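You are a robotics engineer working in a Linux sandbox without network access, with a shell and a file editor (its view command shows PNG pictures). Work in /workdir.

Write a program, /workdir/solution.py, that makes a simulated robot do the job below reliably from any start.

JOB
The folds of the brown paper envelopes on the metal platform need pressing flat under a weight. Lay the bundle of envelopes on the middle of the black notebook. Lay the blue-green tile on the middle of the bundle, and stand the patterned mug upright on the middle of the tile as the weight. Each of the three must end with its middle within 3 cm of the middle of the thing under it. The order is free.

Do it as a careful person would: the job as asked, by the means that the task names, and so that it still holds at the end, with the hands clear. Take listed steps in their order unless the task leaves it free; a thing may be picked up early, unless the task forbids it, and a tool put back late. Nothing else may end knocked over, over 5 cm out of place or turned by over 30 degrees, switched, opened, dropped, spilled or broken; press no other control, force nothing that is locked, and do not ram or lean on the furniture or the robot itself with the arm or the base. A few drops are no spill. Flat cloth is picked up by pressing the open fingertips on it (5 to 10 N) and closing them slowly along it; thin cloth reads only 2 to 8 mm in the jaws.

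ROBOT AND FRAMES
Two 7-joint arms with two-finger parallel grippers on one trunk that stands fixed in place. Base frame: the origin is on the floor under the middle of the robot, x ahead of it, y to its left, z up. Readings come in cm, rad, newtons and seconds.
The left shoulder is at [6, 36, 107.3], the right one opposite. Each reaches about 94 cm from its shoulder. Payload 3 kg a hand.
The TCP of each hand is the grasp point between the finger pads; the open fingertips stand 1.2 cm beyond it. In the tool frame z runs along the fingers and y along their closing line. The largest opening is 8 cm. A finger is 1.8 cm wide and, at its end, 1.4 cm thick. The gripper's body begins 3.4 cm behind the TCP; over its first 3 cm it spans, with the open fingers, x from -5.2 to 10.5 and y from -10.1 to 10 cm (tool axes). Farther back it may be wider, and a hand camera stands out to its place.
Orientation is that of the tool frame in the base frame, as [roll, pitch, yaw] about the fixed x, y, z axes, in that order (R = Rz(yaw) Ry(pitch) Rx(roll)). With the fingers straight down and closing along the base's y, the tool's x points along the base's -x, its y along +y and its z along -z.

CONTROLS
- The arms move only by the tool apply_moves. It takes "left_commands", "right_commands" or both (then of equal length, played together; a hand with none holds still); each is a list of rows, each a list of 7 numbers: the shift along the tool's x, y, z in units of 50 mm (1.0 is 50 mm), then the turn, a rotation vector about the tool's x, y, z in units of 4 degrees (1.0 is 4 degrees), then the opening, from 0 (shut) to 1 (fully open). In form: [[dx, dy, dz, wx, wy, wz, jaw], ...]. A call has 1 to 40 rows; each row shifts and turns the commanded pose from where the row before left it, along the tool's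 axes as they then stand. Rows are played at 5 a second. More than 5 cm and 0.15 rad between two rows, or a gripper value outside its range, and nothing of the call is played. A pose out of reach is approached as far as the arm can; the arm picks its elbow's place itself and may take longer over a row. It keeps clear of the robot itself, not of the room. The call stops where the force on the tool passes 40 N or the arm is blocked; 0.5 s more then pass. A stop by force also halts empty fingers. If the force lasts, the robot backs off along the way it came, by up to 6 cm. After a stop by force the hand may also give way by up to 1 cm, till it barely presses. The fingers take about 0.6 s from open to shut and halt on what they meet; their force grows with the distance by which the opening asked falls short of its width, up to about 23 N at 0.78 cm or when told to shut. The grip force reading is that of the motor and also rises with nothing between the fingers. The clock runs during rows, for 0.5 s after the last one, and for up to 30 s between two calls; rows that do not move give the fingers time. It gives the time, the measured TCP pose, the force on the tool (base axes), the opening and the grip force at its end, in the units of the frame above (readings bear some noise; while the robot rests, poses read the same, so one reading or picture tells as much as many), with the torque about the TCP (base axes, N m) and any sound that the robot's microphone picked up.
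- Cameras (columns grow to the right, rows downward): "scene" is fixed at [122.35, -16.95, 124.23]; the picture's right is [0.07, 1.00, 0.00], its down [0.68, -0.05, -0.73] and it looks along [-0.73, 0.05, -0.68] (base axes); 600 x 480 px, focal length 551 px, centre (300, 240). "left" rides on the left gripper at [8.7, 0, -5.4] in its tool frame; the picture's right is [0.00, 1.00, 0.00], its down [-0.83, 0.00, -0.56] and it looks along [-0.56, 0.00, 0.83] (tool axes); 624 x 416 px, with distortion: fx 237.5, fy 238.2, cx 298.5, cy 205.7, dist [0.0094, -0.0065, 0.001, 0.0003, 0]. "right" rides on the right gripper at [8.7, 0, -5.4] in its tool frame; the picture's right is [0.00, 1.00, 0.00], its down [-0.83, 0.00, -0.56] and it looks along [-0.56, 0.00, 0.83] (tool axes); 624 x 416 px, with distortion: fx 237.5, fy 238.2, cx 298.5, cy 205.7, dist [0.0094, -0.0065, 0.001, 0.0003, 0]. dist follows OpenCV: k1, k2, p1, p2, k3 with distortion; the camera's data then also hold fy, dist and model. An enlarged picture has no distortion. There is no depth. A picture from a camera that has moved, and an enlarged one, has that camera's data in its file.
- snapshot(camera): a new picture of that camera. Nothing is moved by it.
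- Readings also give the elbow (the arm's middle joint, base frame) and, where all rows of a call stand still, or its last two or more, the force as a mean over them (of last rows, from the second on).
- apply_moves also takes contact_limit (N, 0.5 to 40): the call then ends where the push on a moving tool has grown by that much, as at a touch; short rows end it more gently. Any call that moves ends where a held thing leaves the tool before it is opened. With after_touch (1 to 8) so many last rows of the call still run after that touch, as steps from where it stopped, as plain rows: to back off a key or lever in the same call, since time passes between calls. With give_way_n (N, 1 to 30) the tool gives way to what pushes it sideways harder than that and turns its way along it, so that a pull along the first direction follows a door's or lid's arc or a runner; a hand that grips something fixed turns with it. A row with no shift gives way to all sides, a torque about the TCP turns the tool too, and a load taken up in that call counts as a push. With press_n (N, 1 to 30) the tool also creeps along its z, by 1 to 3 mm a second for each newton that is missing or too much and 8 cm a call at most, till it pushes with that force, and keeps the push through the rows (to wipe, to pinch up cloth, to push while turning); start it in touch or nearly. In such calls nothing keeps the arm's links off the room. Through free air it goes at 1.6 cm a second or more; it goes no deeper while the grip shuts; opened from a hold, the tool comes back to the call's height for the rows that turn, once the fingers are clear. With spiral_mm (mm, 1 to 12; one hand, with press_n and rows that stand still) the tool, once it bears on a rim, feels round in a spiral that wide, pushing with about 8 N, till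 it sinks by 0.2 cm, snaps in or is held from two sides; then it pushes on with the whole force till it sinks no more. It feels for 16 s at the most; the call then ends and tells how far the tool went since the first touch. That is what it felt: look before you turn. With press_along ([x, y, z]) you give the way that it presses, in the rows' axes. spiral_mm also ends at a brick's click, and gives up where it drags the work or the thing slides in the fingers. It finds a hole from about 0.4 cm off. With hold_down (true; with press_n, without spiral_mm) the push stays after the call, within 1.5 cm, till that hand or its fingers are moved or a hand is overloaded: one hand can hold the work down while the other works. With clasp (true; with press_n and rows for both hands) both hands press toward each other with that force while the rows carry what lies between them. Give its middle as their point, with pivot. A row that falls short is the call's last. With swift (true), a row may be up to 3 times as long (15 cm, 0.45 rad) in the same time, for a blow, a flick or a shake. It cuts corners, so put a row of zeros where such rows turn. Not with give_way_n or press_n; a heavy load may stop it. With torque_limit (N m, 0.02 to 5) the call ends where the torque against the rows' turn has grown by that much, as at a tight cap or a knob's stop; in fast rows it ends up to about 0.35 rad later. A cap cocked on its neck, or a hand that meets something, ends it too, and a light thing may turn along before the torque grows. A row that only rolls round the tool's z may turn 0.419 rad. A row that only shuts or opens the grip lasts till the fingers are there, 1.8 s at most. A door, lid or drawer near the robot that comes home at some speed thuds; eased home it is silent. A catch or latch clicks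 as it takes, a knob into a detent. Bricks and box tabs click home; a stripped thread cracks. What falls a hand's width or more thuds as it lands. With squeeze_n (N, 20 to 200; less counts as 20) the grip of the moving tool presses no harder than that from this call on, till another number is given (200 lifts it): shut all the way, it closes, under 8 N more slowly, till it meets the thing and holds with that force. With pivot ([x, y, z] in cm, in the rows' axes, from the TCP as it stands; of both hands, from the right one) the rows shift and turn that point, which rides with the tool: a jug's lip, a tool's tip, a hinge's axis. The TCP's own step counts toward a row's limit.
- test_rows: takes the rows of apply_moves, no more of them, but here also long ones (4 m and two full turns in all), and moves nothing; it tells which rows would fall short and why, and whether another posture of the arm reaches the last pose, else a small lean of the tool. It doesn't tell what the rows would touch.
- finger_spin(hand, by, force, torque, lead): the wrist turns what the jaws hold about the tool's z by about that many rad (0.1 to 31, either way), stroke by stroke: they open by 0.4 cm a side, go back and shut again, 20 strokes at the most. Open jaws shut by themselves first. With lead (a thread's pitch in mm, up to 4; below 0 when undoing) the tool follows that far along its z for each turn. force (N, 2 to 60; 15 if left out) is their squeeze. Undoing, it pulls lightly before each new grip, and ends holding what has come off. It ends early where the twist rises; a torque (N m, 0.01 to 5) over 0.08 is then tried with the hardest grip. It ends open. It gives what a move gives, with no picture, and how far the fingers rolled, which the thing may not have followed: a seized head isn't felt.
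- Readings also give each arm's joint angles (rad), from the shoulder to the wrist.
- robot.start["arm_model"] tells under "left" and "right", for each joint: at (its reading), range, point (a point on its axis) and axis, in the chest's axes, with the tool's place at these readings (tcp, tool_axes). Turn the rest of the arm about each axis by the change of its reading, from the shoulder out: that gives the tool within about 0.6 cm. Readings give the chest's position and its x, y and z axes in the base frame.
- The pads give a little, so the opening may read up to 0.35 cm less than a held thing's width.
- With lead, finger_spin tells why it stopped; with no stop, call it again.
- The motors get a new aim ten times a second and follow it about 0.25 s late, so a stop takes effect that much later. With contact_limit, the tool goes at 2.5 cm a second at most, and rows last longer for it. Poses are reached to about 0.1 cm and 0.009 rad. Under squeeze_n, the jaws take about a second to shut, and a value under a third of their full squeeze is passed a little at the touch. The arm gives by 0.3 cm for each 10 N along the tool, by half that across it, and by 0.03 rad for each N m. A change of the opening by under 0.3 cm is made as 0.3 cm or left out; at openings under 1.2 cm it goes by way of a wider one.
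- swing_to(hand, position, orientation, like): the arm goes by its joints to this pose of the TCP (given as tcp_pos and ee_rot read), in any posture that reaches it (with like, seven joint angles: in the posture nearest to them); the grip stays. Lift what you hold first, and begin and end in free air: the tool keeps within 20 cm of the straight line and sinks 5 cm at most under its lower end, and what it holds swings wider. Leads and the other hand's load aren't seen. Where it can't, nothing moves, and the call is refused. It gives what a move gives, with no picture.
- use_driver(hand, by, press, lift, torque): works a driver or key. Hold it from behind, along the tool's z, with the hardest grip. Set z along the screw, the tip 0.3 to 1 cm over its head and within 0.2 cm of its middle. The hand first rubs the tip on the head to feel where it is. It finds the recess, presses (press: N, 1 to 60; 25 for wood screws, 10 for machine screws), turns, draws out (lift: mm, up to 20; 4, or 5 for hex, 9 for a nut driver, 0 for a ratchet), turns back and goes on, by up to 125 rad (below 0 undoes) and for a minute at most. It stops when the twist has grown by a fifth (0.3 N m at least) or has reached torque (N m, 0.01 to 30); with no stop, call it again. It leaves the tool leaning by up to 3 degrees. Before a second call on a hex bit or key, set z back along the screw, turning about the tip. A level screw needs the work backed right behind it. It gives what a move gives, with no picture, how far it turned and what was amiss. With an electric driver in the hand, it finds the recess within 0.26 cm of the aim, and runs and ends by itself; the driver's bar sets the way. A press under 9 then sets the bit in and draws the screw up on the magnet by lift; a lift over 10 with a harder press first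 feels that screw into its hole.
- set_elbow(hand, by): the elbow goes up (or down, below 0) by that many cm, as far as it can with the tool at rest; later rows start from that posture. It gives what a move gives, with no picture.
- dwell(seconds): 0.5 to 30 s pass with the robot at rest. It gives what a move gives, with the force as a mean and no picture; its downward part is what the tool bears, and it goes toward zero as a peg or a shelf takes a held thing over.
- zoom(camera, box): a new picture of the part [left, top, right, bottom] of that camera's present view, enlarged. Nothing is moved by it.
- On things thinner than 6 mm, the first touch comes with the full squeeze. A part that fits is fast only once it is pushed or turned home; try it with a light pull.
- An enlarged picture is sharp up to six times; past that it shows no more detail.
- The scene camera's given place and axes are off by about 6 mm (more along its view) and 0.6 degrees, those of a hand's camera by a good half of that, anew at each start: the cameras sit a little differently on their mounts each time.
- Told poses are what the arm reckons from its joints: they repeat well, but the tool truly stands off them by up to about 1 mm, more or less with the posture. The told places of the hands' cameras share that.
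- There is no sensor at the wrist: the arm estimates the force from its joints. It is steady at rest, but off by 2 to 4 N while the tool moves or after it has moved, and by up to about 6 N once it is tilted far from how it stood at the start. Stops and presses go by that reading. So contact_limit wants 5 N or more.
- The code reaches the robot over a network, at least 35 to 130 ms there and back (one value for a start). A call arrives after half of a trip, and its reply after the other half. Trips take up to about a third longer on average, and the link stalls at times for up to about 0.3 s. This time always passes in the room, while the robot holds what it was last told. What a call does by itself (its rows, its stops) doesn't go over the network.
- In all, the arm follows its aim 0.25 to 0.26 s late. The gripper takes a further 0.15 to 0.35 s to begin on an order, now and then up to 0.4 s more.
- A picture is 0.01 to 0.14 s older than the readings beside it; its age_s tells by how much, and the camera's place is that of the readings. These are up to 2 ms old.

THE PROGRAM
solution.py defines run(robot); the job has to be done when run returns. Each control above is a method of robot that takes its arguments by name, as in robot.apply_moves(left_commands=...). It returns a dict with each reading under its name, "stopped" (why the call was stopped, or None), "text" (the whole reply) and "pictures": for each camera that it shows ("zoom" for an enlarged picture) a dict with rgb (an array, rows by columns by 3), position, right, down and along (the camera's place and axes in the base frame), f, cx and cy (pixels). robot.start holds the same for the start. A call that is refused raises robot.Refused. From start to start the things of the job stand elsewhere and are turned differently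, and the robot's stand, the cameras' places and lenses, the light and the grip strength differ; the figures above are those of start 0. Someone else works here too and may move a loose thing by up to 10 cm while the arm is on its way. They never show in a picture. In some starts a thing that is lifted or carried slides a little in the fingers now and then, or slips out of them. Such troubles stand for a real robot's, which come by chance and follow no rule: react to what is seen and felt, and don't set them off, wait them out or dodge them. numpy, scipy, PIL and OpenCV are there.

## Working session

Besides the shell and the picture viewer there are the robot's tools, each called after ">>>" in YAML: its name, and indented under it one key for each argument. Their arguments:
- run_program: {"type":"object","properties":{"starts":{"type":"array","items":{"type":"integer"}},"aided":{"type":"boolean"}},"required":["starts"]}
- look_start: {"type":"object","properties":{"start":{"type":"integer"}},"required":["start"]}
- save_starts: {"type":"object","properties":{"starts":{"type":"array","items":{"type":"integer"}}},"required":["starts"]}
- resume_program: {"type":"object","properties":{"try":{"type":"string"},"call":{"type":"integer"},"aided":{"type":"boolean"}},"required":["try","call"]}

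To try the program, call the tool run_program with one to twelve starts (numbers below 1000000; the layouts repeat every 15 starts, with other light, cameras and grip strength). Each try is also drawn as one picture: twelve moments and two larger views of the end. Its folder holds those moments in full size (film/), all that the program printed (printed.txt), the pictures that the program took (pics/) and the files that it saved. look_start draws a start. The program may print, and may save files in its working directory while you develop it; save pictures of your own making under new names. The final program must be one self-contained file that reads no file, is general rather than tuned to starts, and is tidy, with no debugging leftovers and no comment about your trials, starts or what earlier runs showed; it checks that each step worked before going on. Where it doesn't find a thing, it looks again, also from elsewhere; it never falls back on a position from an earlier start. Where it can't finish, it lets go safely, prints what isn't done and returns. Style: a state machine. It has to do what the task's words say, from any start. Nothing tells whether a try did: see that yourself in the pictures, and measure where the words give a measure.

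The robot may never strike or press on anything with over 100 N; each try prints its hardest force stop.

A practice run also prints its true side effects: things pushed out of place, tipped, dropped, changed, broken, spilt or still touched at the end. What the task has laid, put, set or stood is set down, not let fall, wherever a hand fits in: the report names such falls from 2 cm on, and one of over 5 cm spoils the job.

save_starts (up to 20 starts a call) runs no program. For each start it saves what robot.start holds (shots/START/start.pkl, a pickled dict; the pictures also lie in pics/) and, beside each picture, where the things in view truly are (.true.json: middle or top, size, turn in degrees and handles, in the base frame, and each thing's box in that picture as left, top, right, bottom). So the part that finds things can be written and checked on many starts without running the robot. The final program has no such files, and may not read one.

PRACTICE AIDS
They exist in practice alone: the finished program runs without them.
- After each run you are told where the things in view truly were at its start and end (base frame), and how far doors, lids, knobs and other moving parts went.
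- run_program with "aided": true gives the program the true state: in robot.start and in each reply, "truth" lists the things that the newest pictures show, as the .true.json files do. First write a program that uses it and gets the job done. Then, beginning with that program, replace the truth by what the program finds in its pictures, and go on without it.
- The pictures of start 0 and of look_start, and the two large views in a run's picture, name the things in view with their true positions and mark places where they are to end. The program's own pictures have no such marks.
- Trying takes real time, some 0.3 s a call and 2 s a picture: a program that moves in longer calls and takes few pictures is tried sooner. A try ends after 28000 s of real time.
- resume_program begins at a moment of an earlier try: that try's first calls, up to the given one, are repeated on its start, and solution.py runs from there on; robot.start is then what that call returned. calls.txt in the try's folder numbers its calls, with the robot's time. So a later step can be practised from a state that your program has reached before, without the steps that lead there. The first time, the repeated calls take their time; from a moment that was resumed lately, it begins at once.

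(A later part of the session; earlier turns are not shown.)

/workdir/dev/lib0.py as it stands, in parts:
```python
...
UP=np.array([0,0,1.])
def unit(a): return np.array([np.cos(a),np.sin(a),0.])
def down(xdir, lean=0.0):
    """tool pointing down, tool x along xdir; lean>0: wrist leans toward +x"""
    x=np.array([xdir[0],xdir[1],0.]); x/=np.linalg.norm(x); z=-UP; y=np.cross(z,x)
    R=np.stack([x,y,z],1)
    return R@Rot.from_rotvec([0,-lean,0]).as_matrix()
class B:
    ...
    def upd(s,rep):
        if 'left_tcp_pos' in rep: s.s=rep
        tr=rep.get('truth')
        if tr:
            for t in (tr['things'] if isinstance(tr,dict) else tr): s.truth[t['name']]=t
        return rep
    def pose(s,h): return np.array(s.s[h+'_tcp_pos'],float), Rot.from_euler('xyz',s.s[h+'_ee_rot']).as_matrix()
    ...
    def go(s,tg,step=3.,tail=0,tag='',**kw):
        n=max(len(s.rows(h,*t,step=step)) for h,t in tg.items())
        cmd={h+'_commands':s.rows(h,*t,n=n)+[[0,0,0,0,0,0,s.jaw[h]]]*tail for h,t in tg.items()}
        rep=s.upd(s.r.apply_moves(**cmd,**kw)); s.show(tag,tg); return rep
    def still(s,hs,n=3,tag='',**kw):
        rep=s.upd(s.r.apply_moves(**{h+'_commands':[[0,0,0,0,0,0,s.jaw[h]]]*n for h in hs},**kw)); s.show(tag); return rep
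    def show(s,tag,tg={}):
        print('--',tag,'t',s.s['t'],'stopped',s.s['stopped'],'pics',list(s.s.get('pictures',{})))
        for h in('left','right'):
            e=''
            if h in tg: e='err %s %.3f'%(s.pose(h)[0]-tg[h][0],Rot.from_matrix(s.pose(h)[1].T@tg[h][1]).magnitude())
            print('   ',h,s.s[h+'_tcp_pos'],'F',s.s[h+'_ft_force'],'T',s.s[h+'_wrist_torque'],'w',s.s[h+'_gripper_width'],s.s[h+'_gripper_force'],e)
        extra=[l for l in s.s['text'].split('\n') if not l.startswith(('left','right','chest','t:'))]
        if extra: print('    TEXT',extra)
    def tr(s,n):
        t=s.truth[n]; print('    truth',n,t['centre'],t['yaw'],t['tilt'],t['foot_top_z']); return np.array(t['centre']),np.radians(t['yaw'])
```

```bash
cd /workdir; cat > dev/e4.py <<'EOF'
def run(robot):
    b=B(robot); h='right'; Z=56.8
    c,a=b.tr('bundle of envelopes'); u=unit(a); n=unit(a+np.pi/2)
    b.go({'left':(np.array([45,35,90.]),down([-1,0]))})
    R=down(-u)
    b.go({h:(c+UP*15,R)},tag='over')
    b.go({h:(c+UP*2.6,R)},tag='near')
    b.go({h:(c+UP*0.5,R)},tag='touch',step=0.1,contact_limit=6)
    b.still([h],6,tag='press',press_n=10)
    for d in (-u*2,-u*2,u*2,-n*2,n*2):
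        b.go({h:(b.pose(h)[0]+d,R)},tag='drag',step=0.3,press_n=10)
        b.upd(robot.snapshot(camera='scene')); b.tr('bundle of envelopes')
    b.go({h:(b.pose(h)[0]+UP*4,R)},tag='up')
    p=np.array([74,-13,Z+5.]); b.go({h:(p,R)},tag='side')
    b.jaw[h]=0.5
    b.go({h:(p-UP*3,R)},tag='side')
    b.go({h:(p-UP*5,R)},tag='touch',step=0.1,contact_limit=6)
    b.still([h],6,tag='press',press_n=15)
    for d in (-u*1,u*1,-n*1,n*1):
        b.go({h:(b.pose(h)[0]+d,R)},tag='drag',step=0.2,press_n=15)
EOF
cat dev/lib0.py dev/e4.py > solution.py
```

```text
(no output)
```

>>> run_program:
  starts: [0]
  aided: true

```text
start 0: the program ran to its end; ended at 35 s after 24 calls; force stops 1, the hardest at 40 N; side effects: envelope bundle is still touched; picture: runs/005_start0/film.png
truly, at the start (base frame, cm): bundle of envelopes middle [64.3, -8.5, 57.5], turned 45.0 degrees; notebook middle [53.7, 8.4, 57.5], turned 45.0 degrees; glazed tile middle [78.7, -24.9, 57.2], turned 45.0 degrees; patterned mug middle [40.2, 21.9, 62.1], turned 127.0 degrees
truly, at the end (base frame, cm): bundle of envelopes middle [61.1, -14.4, 57.5], turned 46.0 degrees; notebook middle [53.7, 8.4, 57.5], turned 45.0 degrees; glazed tile middle [78.7, -24.9, 57.2], turned 45.0 degrees; patterned mug middle [40.2, 21.9, 62.1], turned 127.0 degrees; hop-up platform middle [58.7, -1.4, 28.4], turned -60.0 degrees
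.3, 1.8, -0.8] T [-0.07, 0.0, 0.01] w 8.02 0.0 
    right [74.0, -13.01, 61.84] F [-1.4, -1.3, -1.8] T [0.16, -0.18, -0.04] w 8.02 0.0 err [ 0.   -0.01  0.04] 0.003
    TEXT ['stops so far: 1, the hardest at 40 N']
-- side t 24.3 stopped None pics []
    left [44.99, 34.93, 90.0] F [-0.3, 1.8, -0.8] T [-0.06, 0.0, 0.0] w 8.02 0.0 
    right [74.26, -12.97, 59.44] F [-2.9, 0.5, 13.0] T [0.1, 0.07, -0.09] w 4.03 0.2 err [0.26 0.03 0.64] 0.006
    TEXT ['stops so far: 1, the hardest at 40 N']
-- touch t 25.6 stopped stopped in row 4 (right hand): the force on the tool changed by as much as was asked; the commanded pose now lies on the row's line, as far along as the tool got pics []
    left [45.0, 34.93, 89.99] F [-0.6, 1.5, -1.3] T [-0.01, -0.03, 0.02] w 8.02 0.0 
    right [74.23, -13.0, 59.44] F [-0.7, 1.0, 1.2] T [-0.07, -0.09, -0.08] w 4.03 0.1 err [0.23 0.   2.64] 0.007
    TEXT ['stops so far: 1, the hardest at 40 N', "stopped in row 4 (right hand): the force on the tool changed by as much as was asked; the commanded pose now lies on the row's line, as far along as the tool got"]
-- press t 27.5 stopped None pics []
    left [44.98, 34.93, 90.0] F [-0.5, 1.5, -1.3] T [-0.01, -0.03, 0.02] w 8.02 0.0 
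    right [74.35, -12.96, 59.42] F [-2.9, -0.9, 14.5] T [0.25, 0.27, 0.02] w 4.03 0.0 
    TEXT ['stops so far: 1, the hardest at 40 N']
-- drag t 29.3 stopped None pics []
    left [44.99, 34.93, 90.0] F [-0.5, 1.6, -1.4] T [-0.02, -0.02, 0.02] w 8.02 0.1 
    right [73.86, -13.41, 59.45] F [3.0, 4.4, 15.7] T [0.08, 0.41, -0.19] w 3.99 0.0 err [0.22 0.26 0.03] 0.010
    TEXT ['stops so far: 1, the hardest at 40 N']
-- drag t 31.1 stopped None pics []
    left [44.98, 34.93, 90.01] F [-0.5, 1.6, -1.3] T [-0.02, -0.02, 0.02] w 8.02 0.0 
    right [74.34, -13.01, 59.43] F [-4.2, -3.5, 14.5] T [0.35, 0.25, 0.13] w 3.99 0.1 err [-0.23 -0.31 -0.02] 0.011
    TEXT ['stops so far: 1, the hardest at 40 N']
-- drag t 33.1 stopped None pics []
    left [44.98, 34.93, 90.0] F [-0.5, 1.4, -1.2] T [-0.01, 0.0, 0.03] w 8.02 0.1 
    right [75.08, -13.44, 59.44] F [-3.1, 2.4, 16.0] T [0.43, 0.38, -0.04] w 4.07 1.6 err [0.03 0.28 0.01] 0.004
    TEXT ['stops so far: 1, the hardest at 40 N']
-- drag t 35.0 stopped None pics []
    left [44.99, 34.93, 90.0] F [-0.6, 1.3, -1.3] T [-0.01, -0.01, 0.03] w 8.02 0.1 
    right [74.64, -12.99, 59.47] F [5.2, -1.8, 14.9] T [0.41, 0.42, 0.01] w 3.91 0.1 err [ 0.27 -0.26  0.03] 0.007
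    TEXT ['stops so far: 1, the hardest at 40 N']
```

```bash
cd /workdir; grep -v "^    left" $(ls -d runs/* | tail -1)/printed.txt | cut -c1-170 | head -24
```

```text
    truth bundle of envelopes [64.3, -8.5, 57.5] 45.0 0 [56.8, 58.2]
--  t 2.2 stopped None pics []
    right [57.93, -38.26, 79.37] F [0.4, -0.2, 0.3] T [0.06, 0.02, -0.06] w 8.02 0.0 
-- over t 5.0 stopped None pics []
    right [64.28, -8.45, 72.51] F [-2.1, -1.0, -2.0] T [0.14, -0.36, -0.04] w 8.02 0.1 err [-0.02  0.05  0.01] 0.004
-- near t 6.6 stopped None pics []
    right [64.31, -8.52, 60.2] F [0.7, -0.5, 0.5] T [0.07, 0.06, 0.04] w 8.02 0.0 err [ 0.01 -0.02  0.1 ] 0.000
-- touch t 9.2 stopped stopped in row 10 (right hand): the force on the tool changed by as much as was asked; the commanded pose now lies on the row's line, as far along 
    right [64.34, -8.49, 59.46] F [1.0, -2.3, 0.4] T [0.23, -0.01, 0.02] w 8.02 0.0 err [0.04 0.01 1.46] 0.000
    TEXT ["stopped in row 10 (right hand): the force on the tool changed by as much as was asked; the commanded pose now lies on the row's line, as far along as the tool 
-- press t 10.1 stopped stopped in row 2 (right hand): the force on the tool passed its limit at 40 N (the readings are from after the stop); the commanded pose is now th
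    right [64.32, -8.51, 59.47] F [0.0, -1.3, -0.2] T [0.21, -0.03, 0.11] w 8.02 0.1 
    TEXT ['stops so far: 1, the hardest at 40 N', 'stopped in row 2 (right hand): the force on the tool passed its limit at 40 N (the readings are from after the stop); t
-- drag t 12.1 stopped None pics []
    right [63.2, -9.68, 59.46] F [2.2, 2.3, 8.8] T [0.07, 0.09, -0.07] w 8.02 0.1 err [ 0.29  0.24 -0.01] 0.006
    TEXT ['stops so far: 1, the hardest at 40 N']
    truth bundle of envelopes [60.6, -14.2, 57.5] 45.0 0 [56.8, 58.2]
-- drag t 14.2 stopped None pics []
    right [61.71, -11.13, 59.46] F [3.1, 2.1, 8.0] T [0.04, 0.24, -0.06] w 8.02 0.1 err [-0.08 -0.04  0.  ] 0.004
    TEXT ['stops so far: 1, the hardest at 40 N']
    truth bundle of envelopes [59.1, -15.6, 57.5] 45.0 0 [56.8, 58.2]
-- drag t 16.4 stopped None pics []
    right [63.12, -9.88, 59.43] F [-2.3, -1.9, 11.3] T [-0.21, -0.17, -0.03] w 7.98 0.0 err [-0.   -0.16 -0.03] 0.009
    TEXT ['stops so far: 1, the hardest at 40 N']
```

```bash
cd /workdir; grep -v "^    left\|TEXT" runs/005_start0/printed.txt | cut -c1-150 | sed -n 19,32p; grep "40 N (" runs/005_start0/printed.txt | head -1; ls runs/005_start0/film
```

```text
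    right [63.12, -9.88, 59.43] F [-2.3, -1.9, 11.3] T [-0.21, -0.17, -0.03] w 7.98 0.0 err [-0.   -0.16 -0.03] 0.009
    truth bundle of envelopes [60.5, -14.4, 57.5] 45.0 0 [56.8, 58.2]
-- drag t 18.5 stopped None pics []
    right [64.51, -11.2, 59.45] F [-2.0, 2.8, 10.0] T [-0.35, -0.19, -0.08] w 7.98 0.1 err [-0.02  0.09  0.02] 0.002
    truth bundle of envelopes [61.9, -15.7, 57.5] 45.0 0 [56.8, 58.2]
-- drag t 20.7 stopped None pics []
    right [63.13, -9.86, 59.44] F [1.9, -1.3, 10.4] T [0.03, 0.06, 0.0] w 7.94 0.1 err [ 0.03 -0.07 -0.01] 0.004
    truth bundle of envelopes [60.6, -14.4, 57.5] 45.0 0 [56.8, 58.2]
-- up t 21.9 stopped None pics []
    right [62.88, -9.95, 62.93] F [0.0, -0.9, -0.8] T [0.13, 0.03, -0.04] w 8.02 0.1 err [-0.25 -0.09 -0.51] 0.006
-- side t 23.3 stopped None pics []
    right [74.0, -13.01, 61.84] F [-1.4, -1.3, -1.8] T [0.16, -0.18, -0.04] w 8.02 0.0 err [ 0.   -0.01  0.04] 0.003
-- side t 24.3 stopped None pics []
    right [74.26, -12.97, 59.44] F [-2.9, 0.5, 13.0] T [0.1, 0.07, -0.09] w 4.03 0.2 err [0.26 0.03 0.64] 0.006
-- press t 10.1 stopped stopped in row 2 (right hand): the force on the tool passed its limit at 40 N (the readings are from after the stop); the commanded pose is now the measured one pics []
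00_0s.png
01_5s.png
02_10s.png
03_12s.png
04_14s.png
05_17s.png
06_17s.png
07_19s.png
08_21s.png
09_27s.png
10_33s.png
11_35s.png
```

View /workdir/runs/005_start0/film.png

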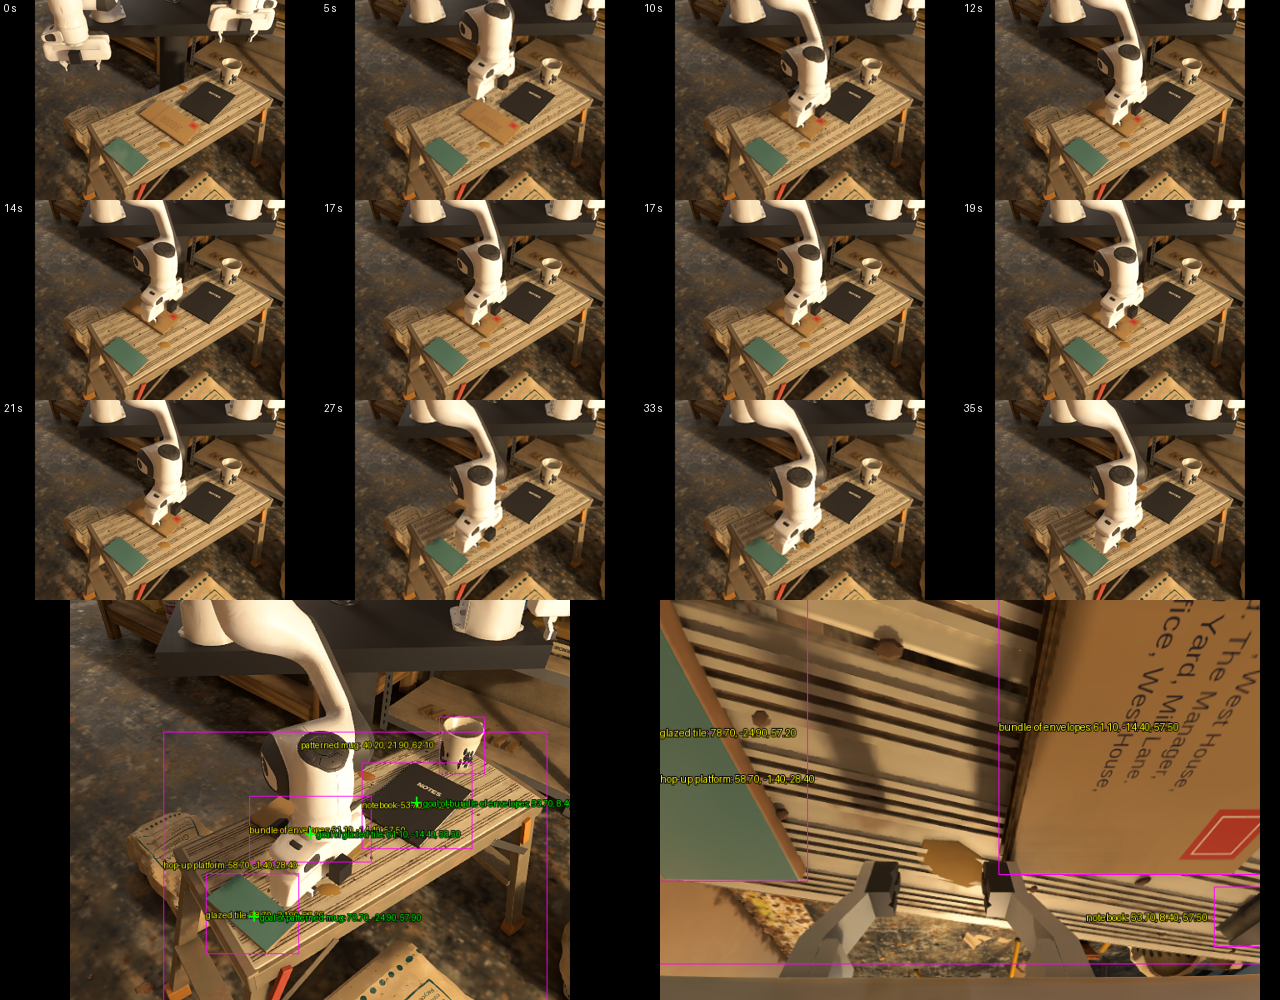

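```bash
cd /workdir; python3 - <<'EOF'
s=open('dev/lib0.py').read()
s=s.replace("""        print('--',tag,'t',s.s['t'],'stopped',s.s['stopped'],'pics',list(s.s.get('pictures',{})))
        for h in('left','right'):""","""        if not tag and not s.s['stopped']: return
        print('--',tag,'t',s.s['t'],(s.s['stopped'] or '')[:90])
        for h in(tg or ('left','right')):""").replace("('left','right','chest','t:')","('left','right','chest','t:','stop')")
open('dev/lib0.py','w').write(s)
EOF
cat > dev/e5.py <<'EOF'
def run(robot):
    b=B(robot); Z=56.8; sg={'left':1,'right':-1}; N='bundle of envelopes'
    def see():
        b.upd(robot.snapshot(camera='left')); return b.tr(N)
    def piv():
        pr,Rr=b.pose('right'); pl,_=b.pose('left')
        return [float(v) for v in Rr.T@((pl-pr)/2)]
    def trial(name,at,force):
        print('=====',name)
        c,a=b.tr(N)
        b.go({h:at(h,c,a,4,Z+12) for h in sg}); b.go({h:at(h,c,a,0.7,Z+4) for h in sg})
        c,a=see()
        b.go({h:at(h,c,a,0.7,Z+4) for h in sg})
        b.go({h:at(h,c,a,0.7,Z+0.3) for h in sg},step=0.6)
        b.go({h:at(h,c,a,0.1,Z+0.3) for h in sg},step=0.3,tag='in')
        b.still(sg,8,tag='clasp',clasp=True,press_n=force,pivot=piv())
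        b.go({h:(b.pose(h)[0]+UP*0.6,b.pose(h)[1]) for h in sg},step=0.3,tail=2,tag='lift'); see()
        b.go({h:(b.pose(h)[0]+UP*0.6,b.pose(h)[1]) for h in sg},step=0.3,tail=2,tag='lift'); see()
        b.go({h:(b.pose(h)[0]-UP*0.8,b.pose(h)[1]) for h in sg},step=0.2,contact_limit=8)
        b.go({h:at(h,c,a,0.8,Z+0.8) for h in sg},step=0.3)
        b.go({h:at(h,c,a,2,Z+10) for h in sg}); see()
    def sides(lean):
        def at(h,c,a,gap,z):
            n=unit(a+np.pi/2)*sg[h]; R=down(n,lean); p=c+n*(5.7+gap); p[2]=z+1.8*np.sin(lean)
            return p-R@np.array([-0.9,0,1.2]),R
        return at
    trial('open 12',sides(np.radians(12)),12)
    b.jaw={h:0. for h in sg}
    trial('shut 12',sides(np.radians(12)),12)
    b.jaw={h:0.6 for h in sg}
    trial('half 18',sides(np.radians(18)),12)
EOF
cat dev/lib0.py dev/e5.py > solution.py
```

```text
(no output)
```

>>> run_program:
  starts: [2]
  aided: true

```text
start 2: the program ran to its end; ended at 54 s after 45 calls; force stops 0; side effects: none; picture: runs/006_start2/film.png
truly, at the start (base frame, cm): bundle of envelopes middle [61.1, -15.5, 57.5], turned 45.0 degrees; notebook middle [50.1, 4.9, 57.5], turned 45.0 degrees; glazed tile middle [70.8, -27.2, 57.2], turned 45.0 degrees; patterned mug middle [39.8, 19.8, 62.1], turned 127.0 degrees
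truly, at the end (base frame, cm): bundle of envelopes middle [63.1, -17.2, 57.5], turned 46.0 degrees; notebook middle [50.1, 4.9, 57.5], turned 45.0 degrees; glazed tile middle [70.8, -27.2, 57.2], turned 45.0 degrees; patterned mug middle [39.8, 19.8, 62.1], turned 127.0 degrees; hop-up platform middle [55.1, -5.0, 28.4], turned -60.0 degrees
59.22] F [7.1, -7.7, -0.7] T [0.01, -0.22, 0.04] w 0.0 32.8 err [ 0.03 -0.01  0.04] 0.002
    truth bundle of envelopes [62.3, -16.5, 57.5] 45.0 0 [56.8, 58.2]
-- lift t 31.9 
    left [57.79, -12.05, 59.66] F [-0.9, 1.5, -0.5] T [-0.14, -0.12, -0.1] w 0.0 30.7 err [ 0.26 -0.3   0.24] 0.011
    right [66.77, -20.95, 59.67] F [1.0, -0.4, 0.9] T [-0.02, 0.04, 0.02] w 0.0 33.5 err [-0.38  0.43 -0.15] 0.010
    truth bundle of envelopes [62.3, -16.6, 57.5] 45.0 0 [56.8, 58.2]
--  t 33.3 stopped in row 4 (right hand): the force on the tool changed by as much as was asked; the 
    left [57.83, -12.05, 59.38] F [-0.7, 1.3, -0.5] T [-0.08, -0.25, -0.11] w 0.0 31.1 err [0.04 0.   0.52] 0.000
    right [66.79, -20.95, 59.43] F [1.0, -1.1, 1.8] T [-0.01, 0.08, 0.14] w 0.0 33.3 err [0.02 0.   0.56] 0.000
    truth bundle of envelopes [63.2, -17.4, 57.5] 45.0 0 [56.8, 58.2]
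===== half 18
    truth bundle of envelopes [63.2, -17.4, 57.5] 45.0 0 [56.8, 58.2]
    truth bundle of envelopes [63.2, -17.4, 57.5] 45.0 0 [56.8, 58.2]
-- in t 43.5 
    left [58.25, -12.48, 58.52] F [-1.1, -0.3, 0.7] T [-0.02, -0.14, -0.02] w 4.75 0.0 err [ 0.02 -0.05  0.  ] 0.009
    right [68.17, -22.41, 58.53] F [3.0, -1.0, 1.2] T [0.01, 0.18, 0.04] w 4.83 0.0 err [ 0.   -0.04  0.01] 0.005
-- clasp t 45.6 
    left [58.37, -12.61, 58.33] F [-7.1, 7.7, 3.0] T [0.06, -0.01, -0.05] w 4.75 0.0 
    right [68.19, -22.37, 58.68] F [10.5, -8.2, 0.2] T [-0.05, 0.07, -0.06] w 4.83 0.1 
-- lift t 47.2 
    left [58.63, -12.79, 58.95] F [-4.4, 3.8, -0.4] T [0.01, -0.17, -0.26] w 4.75 0.1 err [ 0.26 -0.18  0.02] 0.005
    right [67.98, -22.14, 59.38] F [5.4, -4.8, 2.4] T [0.13, 0.04, 0.11] w 4.83 0.1 err [-0.21  0.23  0.1 ] 0.004
    truth bundle of envelopes [63.5, -17.6, 57.5] 45.0 0 [56.8, 58.2]
-- lift t 48.9 
    left [58.72, -12.93, 59.72] F [-1.8, -0.4, -0.2] T [0.08, -0.2, -0.08] w 4.75 0.1 err [ 0.09 -0.14  0.17] 0.005
    right [67.74, -21.97, 59.71] F [2.0, 0.5, -1.0] T [-0.01, 0.07, 0.14] w 4.83 0.0 err [-0.24  0.17 -0.27] 0.005
    truth bundle of envelopes [63.3, -17.4, 57.5] 45.0 0 [56.8, 58.2]
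--  t 50.6 stopped in row 4 (right hand): the force on the tool changed by as much as was asked; the 
    left [58.77, -12.96, 59.34] F [-1.6, 1.3, 1.3] T [-0.06, -0.14, -0.21] w 4.78 0.3 err [ 0.05 -0.03  0.42] 0.002
    right [67.84, -22.01, 59.37] F [1.9, -0.2, -0.3] T [0.03, 0.1, 0.21] w 4.83 0.0 err [ 0.1  -0.04  0.46] 0.000
    truth bundle of envelopes [63.1, -17.2, 57.5] 46.0 0 [56.8, 58.2]
```

```bash
cd /workdir; cat $(ls -d runs/* | tail -1)/printed.txt | cut -c1-110 | head -44
```

```text
===== open 12
    truth bundle of envelopes [61.1, -15.5, 57.5] 45.0 0 [56.8, 58.2]
    truth bundle of envelopes [61.1, -15.5, 57.5] 45.0 0 [56.8, 58.2]
-- in t 9.5 
    left [56.2, -10.63, 58.51] F [-2.0, 0.0, -1.0] T [-0.03, -0.17, -0.09] w 8.0 0.0 err [ 0.   -0.03  0.05] 0
    right [66.01, -20.44, 58.52] F [1.3, -2.2, -0.2] T [0.28, -0.01, 0.03] w 8.0 0.1 err [ 0.01 -0.04  0.06] 0
-- clasp t 11.7 
    left [56.33, -10.78, 58.26] F [-8.2, 8.2, 2.4] T [0.05, 0.09, -0.18] w 8.0 0.0 
    right [65.93, -20.42, 58.64] F [8.6, -8.6, 1.0] T [0.04, -0.08, -0.03] w 8.0 0.2 
-- lift t 13.2 
    left [56.35, -10.72, 58.81] F [-6.8, 7.9, -1.0] T [-0.07, 0.01, -0.13] w 8.0 0.3 err [ 0.02  0.06 -0.05] 0
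    right [65.94, -20.44, 59.18] F [7.2, -7.2, 0.0] T [-0.06, -0.13, 0.0] w 8.0 0.1 err [ 0.01 -0.02 -0.06] 0.
    truth bundle of envelopes [61.1, -15.5, 57.5] 45.0 0 [56.8, 58.2]
-- lift t 14.9 
    left [56.63, -11.06, 59.69] F [-0.4, 0.0, -1.7] T [0.06, -0.08, -0.17] w 8.0 0.1 err [ 0.28 -0.34  0.28] 0
    right [65.55, -19.98, 59.7] F [-0.2, -1.6, 0.7] T [0.23, -0.18, -0.05] w 8.0 0.1 err [-0.39  0.46 -0.08] 0
    truth bundle of envelopes [61.3, -15.7, 57.5] 45.0 0 [56.8, 58.2]
--  t 16.4 stopped in row 4 (right hand): the force on the tool changed by as much as was asked; the 
    left [56.6, -11.05, 59.3] F [-0.7, 0.6, -0.4] T [-0.07, -0.18, -0.09] w 8.0 0.1 err [-0.03  0.01  0.41] 0.
    right [65.59, -19.98, 59.5] F [-0.5, -1.1, 1.2] T [0.13, -0.23, 0.09] w 8.0 0.1 err [0.04 0.   0.6 ] 0.002
    truth bundle of envelopes [62.3, -16.5, 57.5] 45.0 0 [56.8, 58.2]
===== shut 12
    truth bundle of envelopes [62.3, -16.5, 57.5] 45.0 0 [56.8, 58.2]
    truth bundle of envelopes [62.3, -16.5, 57.5] 45.0 0 [56.8, 58.2]
-- in t 26.3 
    left [57.33, -11.59, 58.45] F [-1.0, 3.8, -0.5] T [-0.46, -0.01, -0.1] w 0.0 30.2 err [-0.07  0.01 -0.01] 
    right [67.21, -21.44, 58.49] F [1.1, -1.7, 0.8] T [0.17, 0.03, 0.08] w 0.0 33.1 err [ 0.01 -0.04  0.03] 0.
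-- clasp t 28.5 
    left [57.51, -11.75, 58.25] F [-8.1, 10.9, 2.2] T [-0.28, -0.06, -0.16] w 0.0 30.5 
    right [67.12, -21.37, 58.58] F [7.9, -8.0, 0.3] T [-0.08, -0.16, 0.09] w 0.0 33.7 
-- lift t 30.2 
    left [57.53, -11.75, 58.82] F [-7.1, 9.7, -1.0] T [-0.16, 0.05, -0.06] w 0.0 30.5 err [ 0.02  0.   -0.03] 
    right [67.15, -21.38, 59.22] F [7.1, -7.7, -0.7] T [0.01, -0.22, 0.04] w 0.0 32.8 err [ 0.03 -0.01  0.04] 
    truth bundle of envelopes [62.3, -16.5, 57.5] 45.0 0 [56.8, 58.2]
-- lift t 31.9 
    left [57.79, -12.05, 59.66] F [-0.9, 1.5, -0.5] T [-0.14, -0.12, -0.1] w 0.0 30.7 err [ 0.26 -0.3   0.24] 
    right [66.77, -20.95, 59.67] F [1.0, -0.4, 0.9] T [-0.02, 0.04, 0.02] w 0.0 33.5 err [-0.38  0.43 -0.15] 0
    truth bundle of envelopes [62.3, -16.6, 57.5] 45.0 0 [56.8, 58.2]
--  t 33.3 stopped in row 4 (right hand): the force on the tool changed by as much as was asked; the 
    left [57.83, -12.05, 59.38] F [-0.7, 1.3, -0.5] T [-0.08, -0.25, -0.11] w 0.0 31.1 err [0.04 0.   0.52] 0.
    right [66.79, -20.95, 59.43] F [1.0, -1.1, 1.8] T [-0.01, 0.08, 0.14] w 0.0 33.3 err [0.02 0.   0.56] 0.00
    truth bundle of envelopes [63.2, -17.4, 57.5] 45.0 0 [56.8, 58.2]
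===== half 18
    truth bundle of envelopes [63.2, -17.4, 57.5] 45.0 0 [56.8, 58.2]
```

```bash
cd /workdir; python3 - <<'EOF'
s=open('dev/e5.py').read()
s=s[:s.index("    def sides(lean)")]+'''    def corners(lean,w):
        b.jaw={h:w/8 for h in sg}
        def at(h,c,a,gap,z):
            u=unit(a)*sg[h]; n=unit(a+np.pi/2)*sg[h]; o=(u+n)/np.sqrt(2)
            R=down(o,lean); p=c+u*11.2+n*5.7+o*(gap*1.41-w/2); p[2]=z+1.8*np.sin(lean)
            return p-R@np.array([-0.9,0,1.2]),R
        return at
    trial('corner 0 w5',corners(0.,5.),10)
    trial('corner 10 w3',corners(np.radians(10),3.),10)
'''
open('dev/e6.py','w').write(s)
EOF
cat dev/lib0.py dev/e6.py > solution.py
```

```text
(no output)
```

>>> run_program:
  starts: [2]
  aided: true

```text
start 2: the program ran to its end; ended at 36 s after 30 calls; force stops 0; side effects: none; picture: runs/007_start2/film.png
truly, at the start (base frame, cm): bundle of envelopes middle [61.1, -15.5, 57.5], turned 45.0 degrees; notebook middle [50.1, 4.9, 57.5], turned 45.0 degrees; glazed tile middle [70.8, -27.2, 57.2], turned 45.0 degrees; patterned mug middle [39.8, 19.8, 62.1], turned 127.0 degrees
truly, at the end (base frame, cm): bundle of envelopes middle [61.0, -15.6, 57.5], turned 46.0 degrees; notebook middle [50.1, 4.9, 57.5], turned 45.0 degrees; glazed tile middle [70.8, -27.2, 57.2], turned 45.0 degrees; patterned mug middle [39.8, 19.8, 62.1], turned 127.0 degrees; hop-up platform middle [55.1, -5.0, 28.4], turned -60.0 degrees
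15.5, 57.5] 45.0 0 [56.8, 58.2]
    truth bundle of envelopes [61.1, -15.5, 57.5] 45.0 0 [56.8, 58.2]
-- in t 8.6 
    left [64.98, -5.03, 58.26] F [-1.0, -0.1, 0.3] T [0.08, -0.1, 0.01] w 5.0 0.0 err [-0.01 -0.02 -0.04] 0.001
    right [57.26, -26.03, 58.31] F [0.5, -3.1, 0.0] T [0.26, -0.06, 0.1] w 5.0 0.1 err [ 0.05 -0.04  0.01] 0.004
-- clasp t 11.3 
    left [65.13, -5.2, 58.3] F [3.6, 6.3, 0.5] T [0.02, -0.08, 0.07] w 5.0 1.6 
    right [57.22, -25.8, 58.21] F [-2.2, -7.8, 1.1] T [0.33, 0.06, 0.18] w 5.08 1.9 
-- lift t 12.9 
    left [65.08, -5.14, 58.83] F [4.6, 6.7, -2.1] T [-0.1, 0.0, 0.06] w 5.0 1.2 err [-0.05  0.06 -0.07] 0.003
    right [57.23, -25.81, 58.77] F [-2.3, -6.9, -0.6] T [0.17, 0.06, 0.1] w 5.08 2.0 err [ 0.01 -0.01 -0.04] 0.000
    truth bundle of envelopes [61.2, -15.5, 58.1] 43.0 0 [57.4, 58.8]
-- lift t 14.5 
    left [65.06, -5.15, 59.39] F [4.1, 5.6, -2.4] T [0.01, -0.06, 0.0] w 5.0 1.7 err [-0.02 -0.01 -0.04] 0.002
    right [57.18, -25.78, 59.38] F [-2.6, -5.9, -1.2] T [0.13, -0.04, 0.2] w 5.08 1.3 err [-0.05  0.03  0.01] 0.000
    truth bundle of envelopes [61.1, -15.5, 58.7] 43.0 0 [58.0, 59.4]
    truth bundle of envelopes [61.1, -15.6, 57.5] 45.0 0 [56.8, 58.2]
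===== corner 10 w3
    truth bundle of envelopes [61.1, -15.6, 57.5] 45.0 0 [56.8, 58.2]
    truth bundle of envelopes [61.1, -15.6, 57.5] 45.0 0 [56.8, 58.2]
-- in t 25.8 
    left [65.02, -3.91, 58.42] F [0.8, 3.0, -0.3] T [-0.35, 0.04, -0.09] w 2.98 0.2 err [ 0.03  0.   -0.02] 0.008
    right [57.24, -27.33, 58.43] F [-0.5, -2.0, 0.4] T [0.06, -0.2, 0.15] w 3.05 0.1 err [ 0.03 -0.04 -0.01] 0.004
-- clasp t 28.0 
    left [65.02, -4.07, 58.42] F [5.0, 9.2, -0.9] T [-0.14, 0.09, 0.14] w 3.0 1.7 
    right [57.33, -27.06, 58.37] F [-4.1, -8.9, 1.9] T [0.01, -0.11, 0.21] w 3.08 1.7 
-- lift t 29.6 
    left [65.05, -4.08, 58.99] F [4.1, 8.4, -2.6] T [-0.04, 0.0, 0.11] w 3.0 2.1 err [ 0.03 -0.01 -0.03] 0.002
    right [57.27, -27.04, 58.93] F [-3.9, -8.7, -1.4] T [0.07, 0.0, 0.16] w 3.08 1.9 err [-0.06  0.02 -0.04] 0.003
    truth bundle of envelopes [61.1, -15.5, 58.1] 44.0 0 [57.4, 58.8]
-- lift t 31.2 
    left [65.04, -4.08, 59.65] F [4.3, 7.8, -1.7] T [-0.05, 0.02, 0.05] w 3.0 1.9 err [-0.01  0.    0.06] 0.003
    right [57.3, -27.09, 59.53] F [-3.6, -8.5, -0.9] T [0.08, -0.1, 0.19] w 3.08 2.5 err [ 0.03 -0.05  0.  ] 0.003
    truth bundle of envelopes [61.1, -15.6, 58.7] 44.0 0 [58.0, 59.5]
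    truth bundle of envelopes [61.0, -15.6, 57.5] 46.0 0 [56.8, 58.2]
```

```bash
cd /workdir; cat > dev/e7.py <<'EOF'
def run(robot):
    b=B(robot); Z=56.8; pics=[]
    def see(N,h):
        r=b.upd(robot.snapshot(camera=h)); pics.append((r['pictures'],dict(b.truth),b.pose(h))); return b.tr(N)
    h='right'; N='glazed tile'
    c,a=b.tr(N); R=down(-unit(a),np.radians(10))
    b.go({h:(c+UP*15,R)}); c,a=see(N,h)
    b.go({h:(c+UP*4,R)}); c,a=see(N,h)
    b.go({h:(c+UP*2.4,R)},tag='near'); c,a=see(N,h)
    b.go({h:(c+UP*0,R)},step=0.15,contact_limit=6,tag='touch')
    b.go({h:(b.pose(h)[0]+UP*0.1,R)})
    b.jaw[h]=0.85; b.still([h],5,tag='grip'); see(N,h)
    b.go({h:(b.pose(h)[0]+UP*2.5,R)},step=0.5,tag='lift'); c,a=see(N,h)
    t,_=b.tr('bundle of envelopes')
    b.go({h:(b.pose(h)[0]+(t-c)*[1,1,0],R)},step=1.5,tag='carry'); c,a=see(N,h)
    b.go({h:(b.pose(h)[0]-UP*2.5,R)},step=0.15,contact_limit=6,tag='down'); see(N,h)
    b.jaw[h]=1; b.still([h],5,tag='open')
    b.go({h:(b.pose(h)[0]+UP*3,R)},step=1); b.go({h:(b.pose(h)[0]+UP*15,R)});t,_=see(N,h)
    b.go({h:(np.array([50,-35,85.]),down([-1,0]))})
    h='left'; N='patterned mug'
    def axis():
        c,a=see(N,h); hd=np.array(b.truth[N]['handles'][0]); print(b.truth[N]); return c,a
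    c,a=b.tr(N)
    o=-unit(a); R=down(np.cross(o,UP))
    b.go({h:(c+UP*24,R)}); c,a=axis()
    cc=c-unit(a)*1.95
    p=cc+o*4.1; p[2]=67.3
    b.jaw[h]=0.5
    b.go({h:(p+UP*4,R)}); axis()
    b.go({h:(p-UP*2.0,R)},step=0.4,contact_limit=8,tag='rim'); axis()
    b.jaw[h]=0; b.still([h],6,tag='grip'); axis()
    b.go({h:(b.pose(h)[0]+UP*2,R)},step=0.4,tag='lift'); axis()
    b.upd(robot.dwell(seconds=4)); b.show('dwell'); axis()
    robot.snapshot(camera='scene')
    b.go({h:(b.pose(h)[0]-UP*3,R)},step=0.15,contact_limit=6,tag='down'); axis()
    b.jaw[h]=0.5; b.still([h],5,tag='open'); axis()
    b.go({h:(b.pose(h)[0]+UP*8,R)},step=1); axis()
    pickle.dump(pics,open('pics.pkl','wb'))
EOF
cat dev/lib0.py dev/e7.py > solution.py
```

```text
(no output)
```

>>> run_program:
  starts: [2]
  aided: true

```text
start 2: the program ran to its end; ended at 48 s after 40 calls; force stops 0; side effects: none; picture: runs/008_start2/film.png
truly, at the start (base frame, cm): bundle of envelopes middle [61.1, -15.5, 57.5], turned 45.0 degrees; notebook middle [50.1, 4.9, 57.5], turned 45.0 degrees; glazed tile middle [70.8, -27.2, 57.2], turned 45.0 degrees; patterned mug middle [39.8, 19.8, 62.1], turned 127.0 degrees
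truly, at the end (base frame, cm): bundle of envelopes middle [61.1, -15.5, 57.5], turned 45.0 degrees; notebook middle [50.1, 4.9, 57.5], turned 45.0 degrees; glazed tile middle [61.1, -15.4, 58.6], turned 45.0 degrees; patterned mug middle [38.6, 16.4, 62.1], turned 121.0 degrees; hop-up platform middle [55.1, -5.0, 28.4], turned -60.0 degrees
] 129.0 0 [56.8, 67.4]
{'name': 'patterned mug', 'centre': [38.2, 16.4, 62.1], 'size': [12.5, 8.6, 10.5], 'yaw': 129.0, 'tilt': 0, 'foot_top_z': [56.8, 67.4], 'handles': [[34.7, 20.7, 62.8]]}
-- grip t 33.2 
    left [43.37, 14.94, 68.64] F [0.8, 1.1, 1.2] T [-0.11, -0.03, -0.12] w 0.0 33.6 
    right [50.09, -34.95, 84.97] F [0.1, -1.0, -0.8] T [0.04, -0.15, 0.08] w 8.0 0.0 
    truth patterned mug [38.4, 16.4, 62.1] 124.0 0 [56.8, 67.4]
{'name': 'patterned mug', 'centre': [38.4, 16.4, 62.1], 'size': [12.5, 8.6, 10.5], 'yaw': 124.0, 'tilt': 0, 'foot_top_z': [56.8, 67.4], 'handles': [[35.4, 21.0, 62.8]]}
-- lift t 34.9 
    left [43.38, 14.97, 70.59] F [-1.7, 2.7, -2.7] T [-0.3, -0.31, -0.06] w 0.0 33.2 err [ 0.01  0.03 -0.05] 0.011
    truth patterned mug [38.4, 16.4, 62.1] 124.0 0 [56.8, 67.4]
{'name': 'patterned mug', 'centre': [38.4, 16.4, 62.1], 'size': [12.5, 8.6, 10.5], 'yaw': 124.0, 'tilt': 0, 'foot_top_z': [56.8, 67.4], 'handles': [[35.4, 21.0, 62.8]]}
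-- dwell t 39.6 
    left [43.37, 14.96, 70.58] F [-1.6, 2.8, -2.6] T [-0.32, -0.31, -0.09] w 0.0 32.7 
    right [50.09, -34.95, 84.97] F [0.1, -1.1, -0.7] T [0.05, -0.13, 0.08] w 8.0 0.0 
    truth patterned mug [38.4, 16.4, 62.1] 124.0 0 [56.8, 67.4]
{'name': 'patterned mug', 'centre': [38.4, 16.4, 62.1], 'size': [12.5, 8.6, 10.5], 'yaw': 124.0, 'tilt': 0, 'foot_top_z': [56.8, 67.4], 'handles': [[35.4, 21.0, 62.8]]}
-- down t 43.4 stopped in row 15 (left hand): the force on the tool changed by as much as was asked; the 
    left [43.45, 14.96, 68.63] F [-0.6, 0.9, 2.2] T [-0.09, -0.06, -0.06] w 0.0 32.9 err [0.08 0.   1.05] 0.005
    truth patterned mug [38.5, 16.4, 62.1] 123.0 0 [56.8, 67.4]
{'name': 'patterned mug', 'centre': [38.5, 16.4, 62.1], 'size': [12.5, 8.6, 10.5], 'yaw': 123.0, 'tilt': 0, 'foot_top_z': [56.8, 67.4], 'handles': [[35.4, 21.0, 62.8]]}
-- open t 45.9 
    left [43.36, 15.0, 68.64] F [0.5, 0.6, 0.2] T [-0.07, -0.07, -0.14] w 4.0 0.1 
    right [50.09, -34.95, 84.97] F [0.1, -0.8, -0.8] T [0.0, -0.11, 0.04] w 8.0 0.1 
    truth patterned mug [38.6, 16.4, 62.1] 121.0 0 [56.8, 67.4]
{'name': 'patterned mug', 'centre': [38.6, 16.4, 62.1], 'size': [12.5, 8.6, 10.5], 'yaw': 121.0, 'tilt': 0, 'foot_top_z': [56.8, 67.4], 'handles': [[35.8, 21.2, 62.8]]}
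    truth patterned mug [38.6, 16.4, 62.1] 121.0 0 [56.8, 67.4]
{'name': 'patterned mug', 'centre': [38.6, 16.4, 62.1], 'size': [12.5, 8.6, 10.5], 'yaw': 121.0, 'tilt': 0, 'foot_top_z': [56.8, 67.4], 'handles': [[35.8, 21.2, 62.8]]}
```

```bash
cd /workdir; d=$(ls -d runs/* | tail -1); grep -v "^{" $d/printed.txt | cut -c1-120 | head -42; ls $d
```

```text
    truth glazed tile [70.8, -27.2, 57.2] 45.0 0 [56.8, 57.6]
    truth glazed tile [70.8, -27.2, 57.2] 45.0 0 [56.8, 57.6]
    truth glazed tile [70.8, -27.2, 57.2] 45.0 0 [56.8, 57.6]
-- near t 4.3 
    right [70.78, -27.21, 59.64] F [0.5, -1.7, 0.2] T [0.15, -0.05, 0.13] w 8.0 0.1 err [-0.02 -0.01  0.04] 0.007
    truth glazed tile [70.8, -27.2, 57.2] 45.0 0 [56.8, 57.6]
-- touch t 7.5 stopped in row 13 (right hand): the force on the tool changed by as much as was asked; the
    right [70.89, -27.16, 58.29] F [0.4, -2.6, -0.1] T [0.15, 0.03, -0.02] w 8.0 0.1 err [0.09 0.04 1.09] 0.007
-- grip t 10.3 
    left [52.2, 18.7, 89.83] F [0.4, 0.0, -0.3] T [-0.02, -0.07, -0.09] w 8.0 0.1 
    right [70.83, -27.24, 58.38] F [0.3, -2.7, 1.4] T [0.37, -0.12, 0.21] w 7.45 37.8 
    truth glazed tile [70.8, -27.2, 57.3] 45.0 0 [56.8, 57.7]
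-- lift t 11.9 
    right [70.84, -27.18, 60.89] F [-0.4, -1.9, -2.2] T [0.21, -0.13, 0.05] w 7.45 38.3 err [0.01 0.06 0.01] 0.004
    truth glazed tile [70.8, -27.2, 59.8] 45.0 1 [59.3, 60.3]
    truth bundle of envelopes [61.1, -15.5, 57.5] 45.0 0 [56.8, 58.2]
-- carry t 14.8 
    right [61.18, -15.44, 60.94] F [0.8, -1.5, 0.0] T [0.0, -0.08, 0.0] w 7.45 38.0 err [0.04 0.04 0.05] 0.004
    truth glazed tile [61.1, -15.4, 59.9] 45.0 1 [59.4, 60.3]
-- down t 17.6 stopped in row 11 (right hand): the force on the tool changed by as much as was asked; the
    right [61.13, -15.41, 59.77] F [0.3, -0.1, 2.6] T [-0.05, -0.06, 0.05] w 7.45 38.1 err [-0.05  0.03  1.33] 0.003
    truth glazed tile [61.1, -15.4, 58.7] 45.0 0 [58.2, 59.1]
-- open t 19.5 
    left [52.2, 18.7, 89.83] F [0.6, -0.2, -0.6] T [-0.07, 0.0, -0.06] w 8.0 0.0 
    right [61.13, -15.41, 59.77] F [0.0, -0.1, 2.6] T [-0.12, -0.03, 0.07] w 8.0 0.2 
    truth glazed tile [61.1, -15.4, 58.6] 45.0 0 [58.2, 59.0]
    truth patterned mug [39.8, 19.8, 62.1] 127.0 0 [56.8, 67.4]
    truth patterned mug [39.8, 19.8, 62.1] 127.0 0 [56.8, 67.4]
    truth patterned mug [38.2, 16.4, 62.1] 129.0 0 [56.8, 67.4]
-- rim t 30.7 stopped in row 9 (left hand): the force on the tool changed by as much as was asked; the c
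    left [43.42, 14.93, 68.63] F [-0.3, 0.4, 1.3] T [-0.04, 0.02, -0.09] w 4.0 0.0 err [-0.02 -0.04  3.33] 0.005
    truth patterned mug [38.2, 16.4, 62.1] 129.0 0 [56.8, 67.4]
-- grip t 33.2 
    left [43.37, 14.94, 68.64] F [0.8, 1.1, 1.2] T [-0.11, -0.03, -0.12] w 0.0 33.6 
    right [50.09, -34.95, 84.97] F [0.1, -1.0, -0.8] T [0.04, -0.15, 0.08] w 8.0 0.0 
    truth patterned mug [38.4, 16.4, 62.1] 124.0 0 [56.8, 67.4]
-- lift t 34.9 
    left [43.38, 14.97, 70.59] F [-1.7, 2.7, -2.7] T [-0.3, -0.31, -0.06] w 0.0 33.2 err [ 0.01  0.03 -0.05] 0.011
    truth patterned mug [38.4, 16.4, 62.1] 124.0 0 [56.8, 67.4]
-- dwell t 39.6 
    left [43.37, 14.96, 70.58] F [-1.6, 2.8, -2.6] T [-0.32, -0.31, -0.09] w 0.0 32.7 
    right [50.09, -34.95, 84.97] F [0.1, -1.1, -0.7] T [0.05, -0.13, 0.08] w 8.0 0.0 
calls.txt
film
film.png
pics
pics.pkl
printed.txt
solution.py
```

```bash
cd /workdir; cat > dev/e8.py <<'EOF'
def run(robot):
    b=B(robot); Z=56.8; pics=[]
    def see(N,h):
        r=b.upd(robot.snapshot(camera=h)); pics.append((r['pictures'],dict(b.truth),b.pose(h))); return b.tr(N)
    h='left'; N='patterned mug'
    def axis(): return see(N,h)
    c,a=b.tr(N)
    b.go({h:(c+UP*24,down([-1,0]))}); c,a=axis()
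    for name,rel,lean,depth in (('opp',np.pi,0,2.0),('opp lean',np.pi,4,2.6),('side',np.pi/2*1.3,4,1.2)):
        print('=====',name)
        b.jaw[h]=0.5
        for k in range(2):
            o=unit(a+rel); x=np.cross(o,UP)
            if x[0]>0: x=-x
            R=Rot.from_rotvec(np.cross(UP,o)*np.radians(lean)).as_matrix()@down(x)
            p=c-unit(a)*1.95+o*4.0; p[2]=67.3
            b.go({h:(p+UP*3,R)}); c,a=axis()
        b.go({h:(p-UP*depth,R)},step=0.4,contact_limit=8,tag='rim')
        b.jaw[h]=0; b.still([h],6,tag='grip'); axis()
        b.go({h:(b.pose(h)[0]+UP*2.5,R)},step=0.4,tag='lift'); axis()
        b.upd(robot.dwell(seconds=4)); axis()
        robot.zoom(camera='scene',box=[280,130,440,258])
        b.go({h:(b.pose(h)[0]-UP*3,R)},step=0.15,contact_limit=6,tag='down'); axis()
        b.jaw[h]=0.5; b.still([h],5); axis()
        b.go({h:(b.pose(h)[0]+UP*8,R)},step=1); c,a=axis()
    pickle.dump(pics,open('pics.pkl','wb'))
EOF
cat dev/lib0.py dev/e8.py > solution.py
```

```text
(no output)
```

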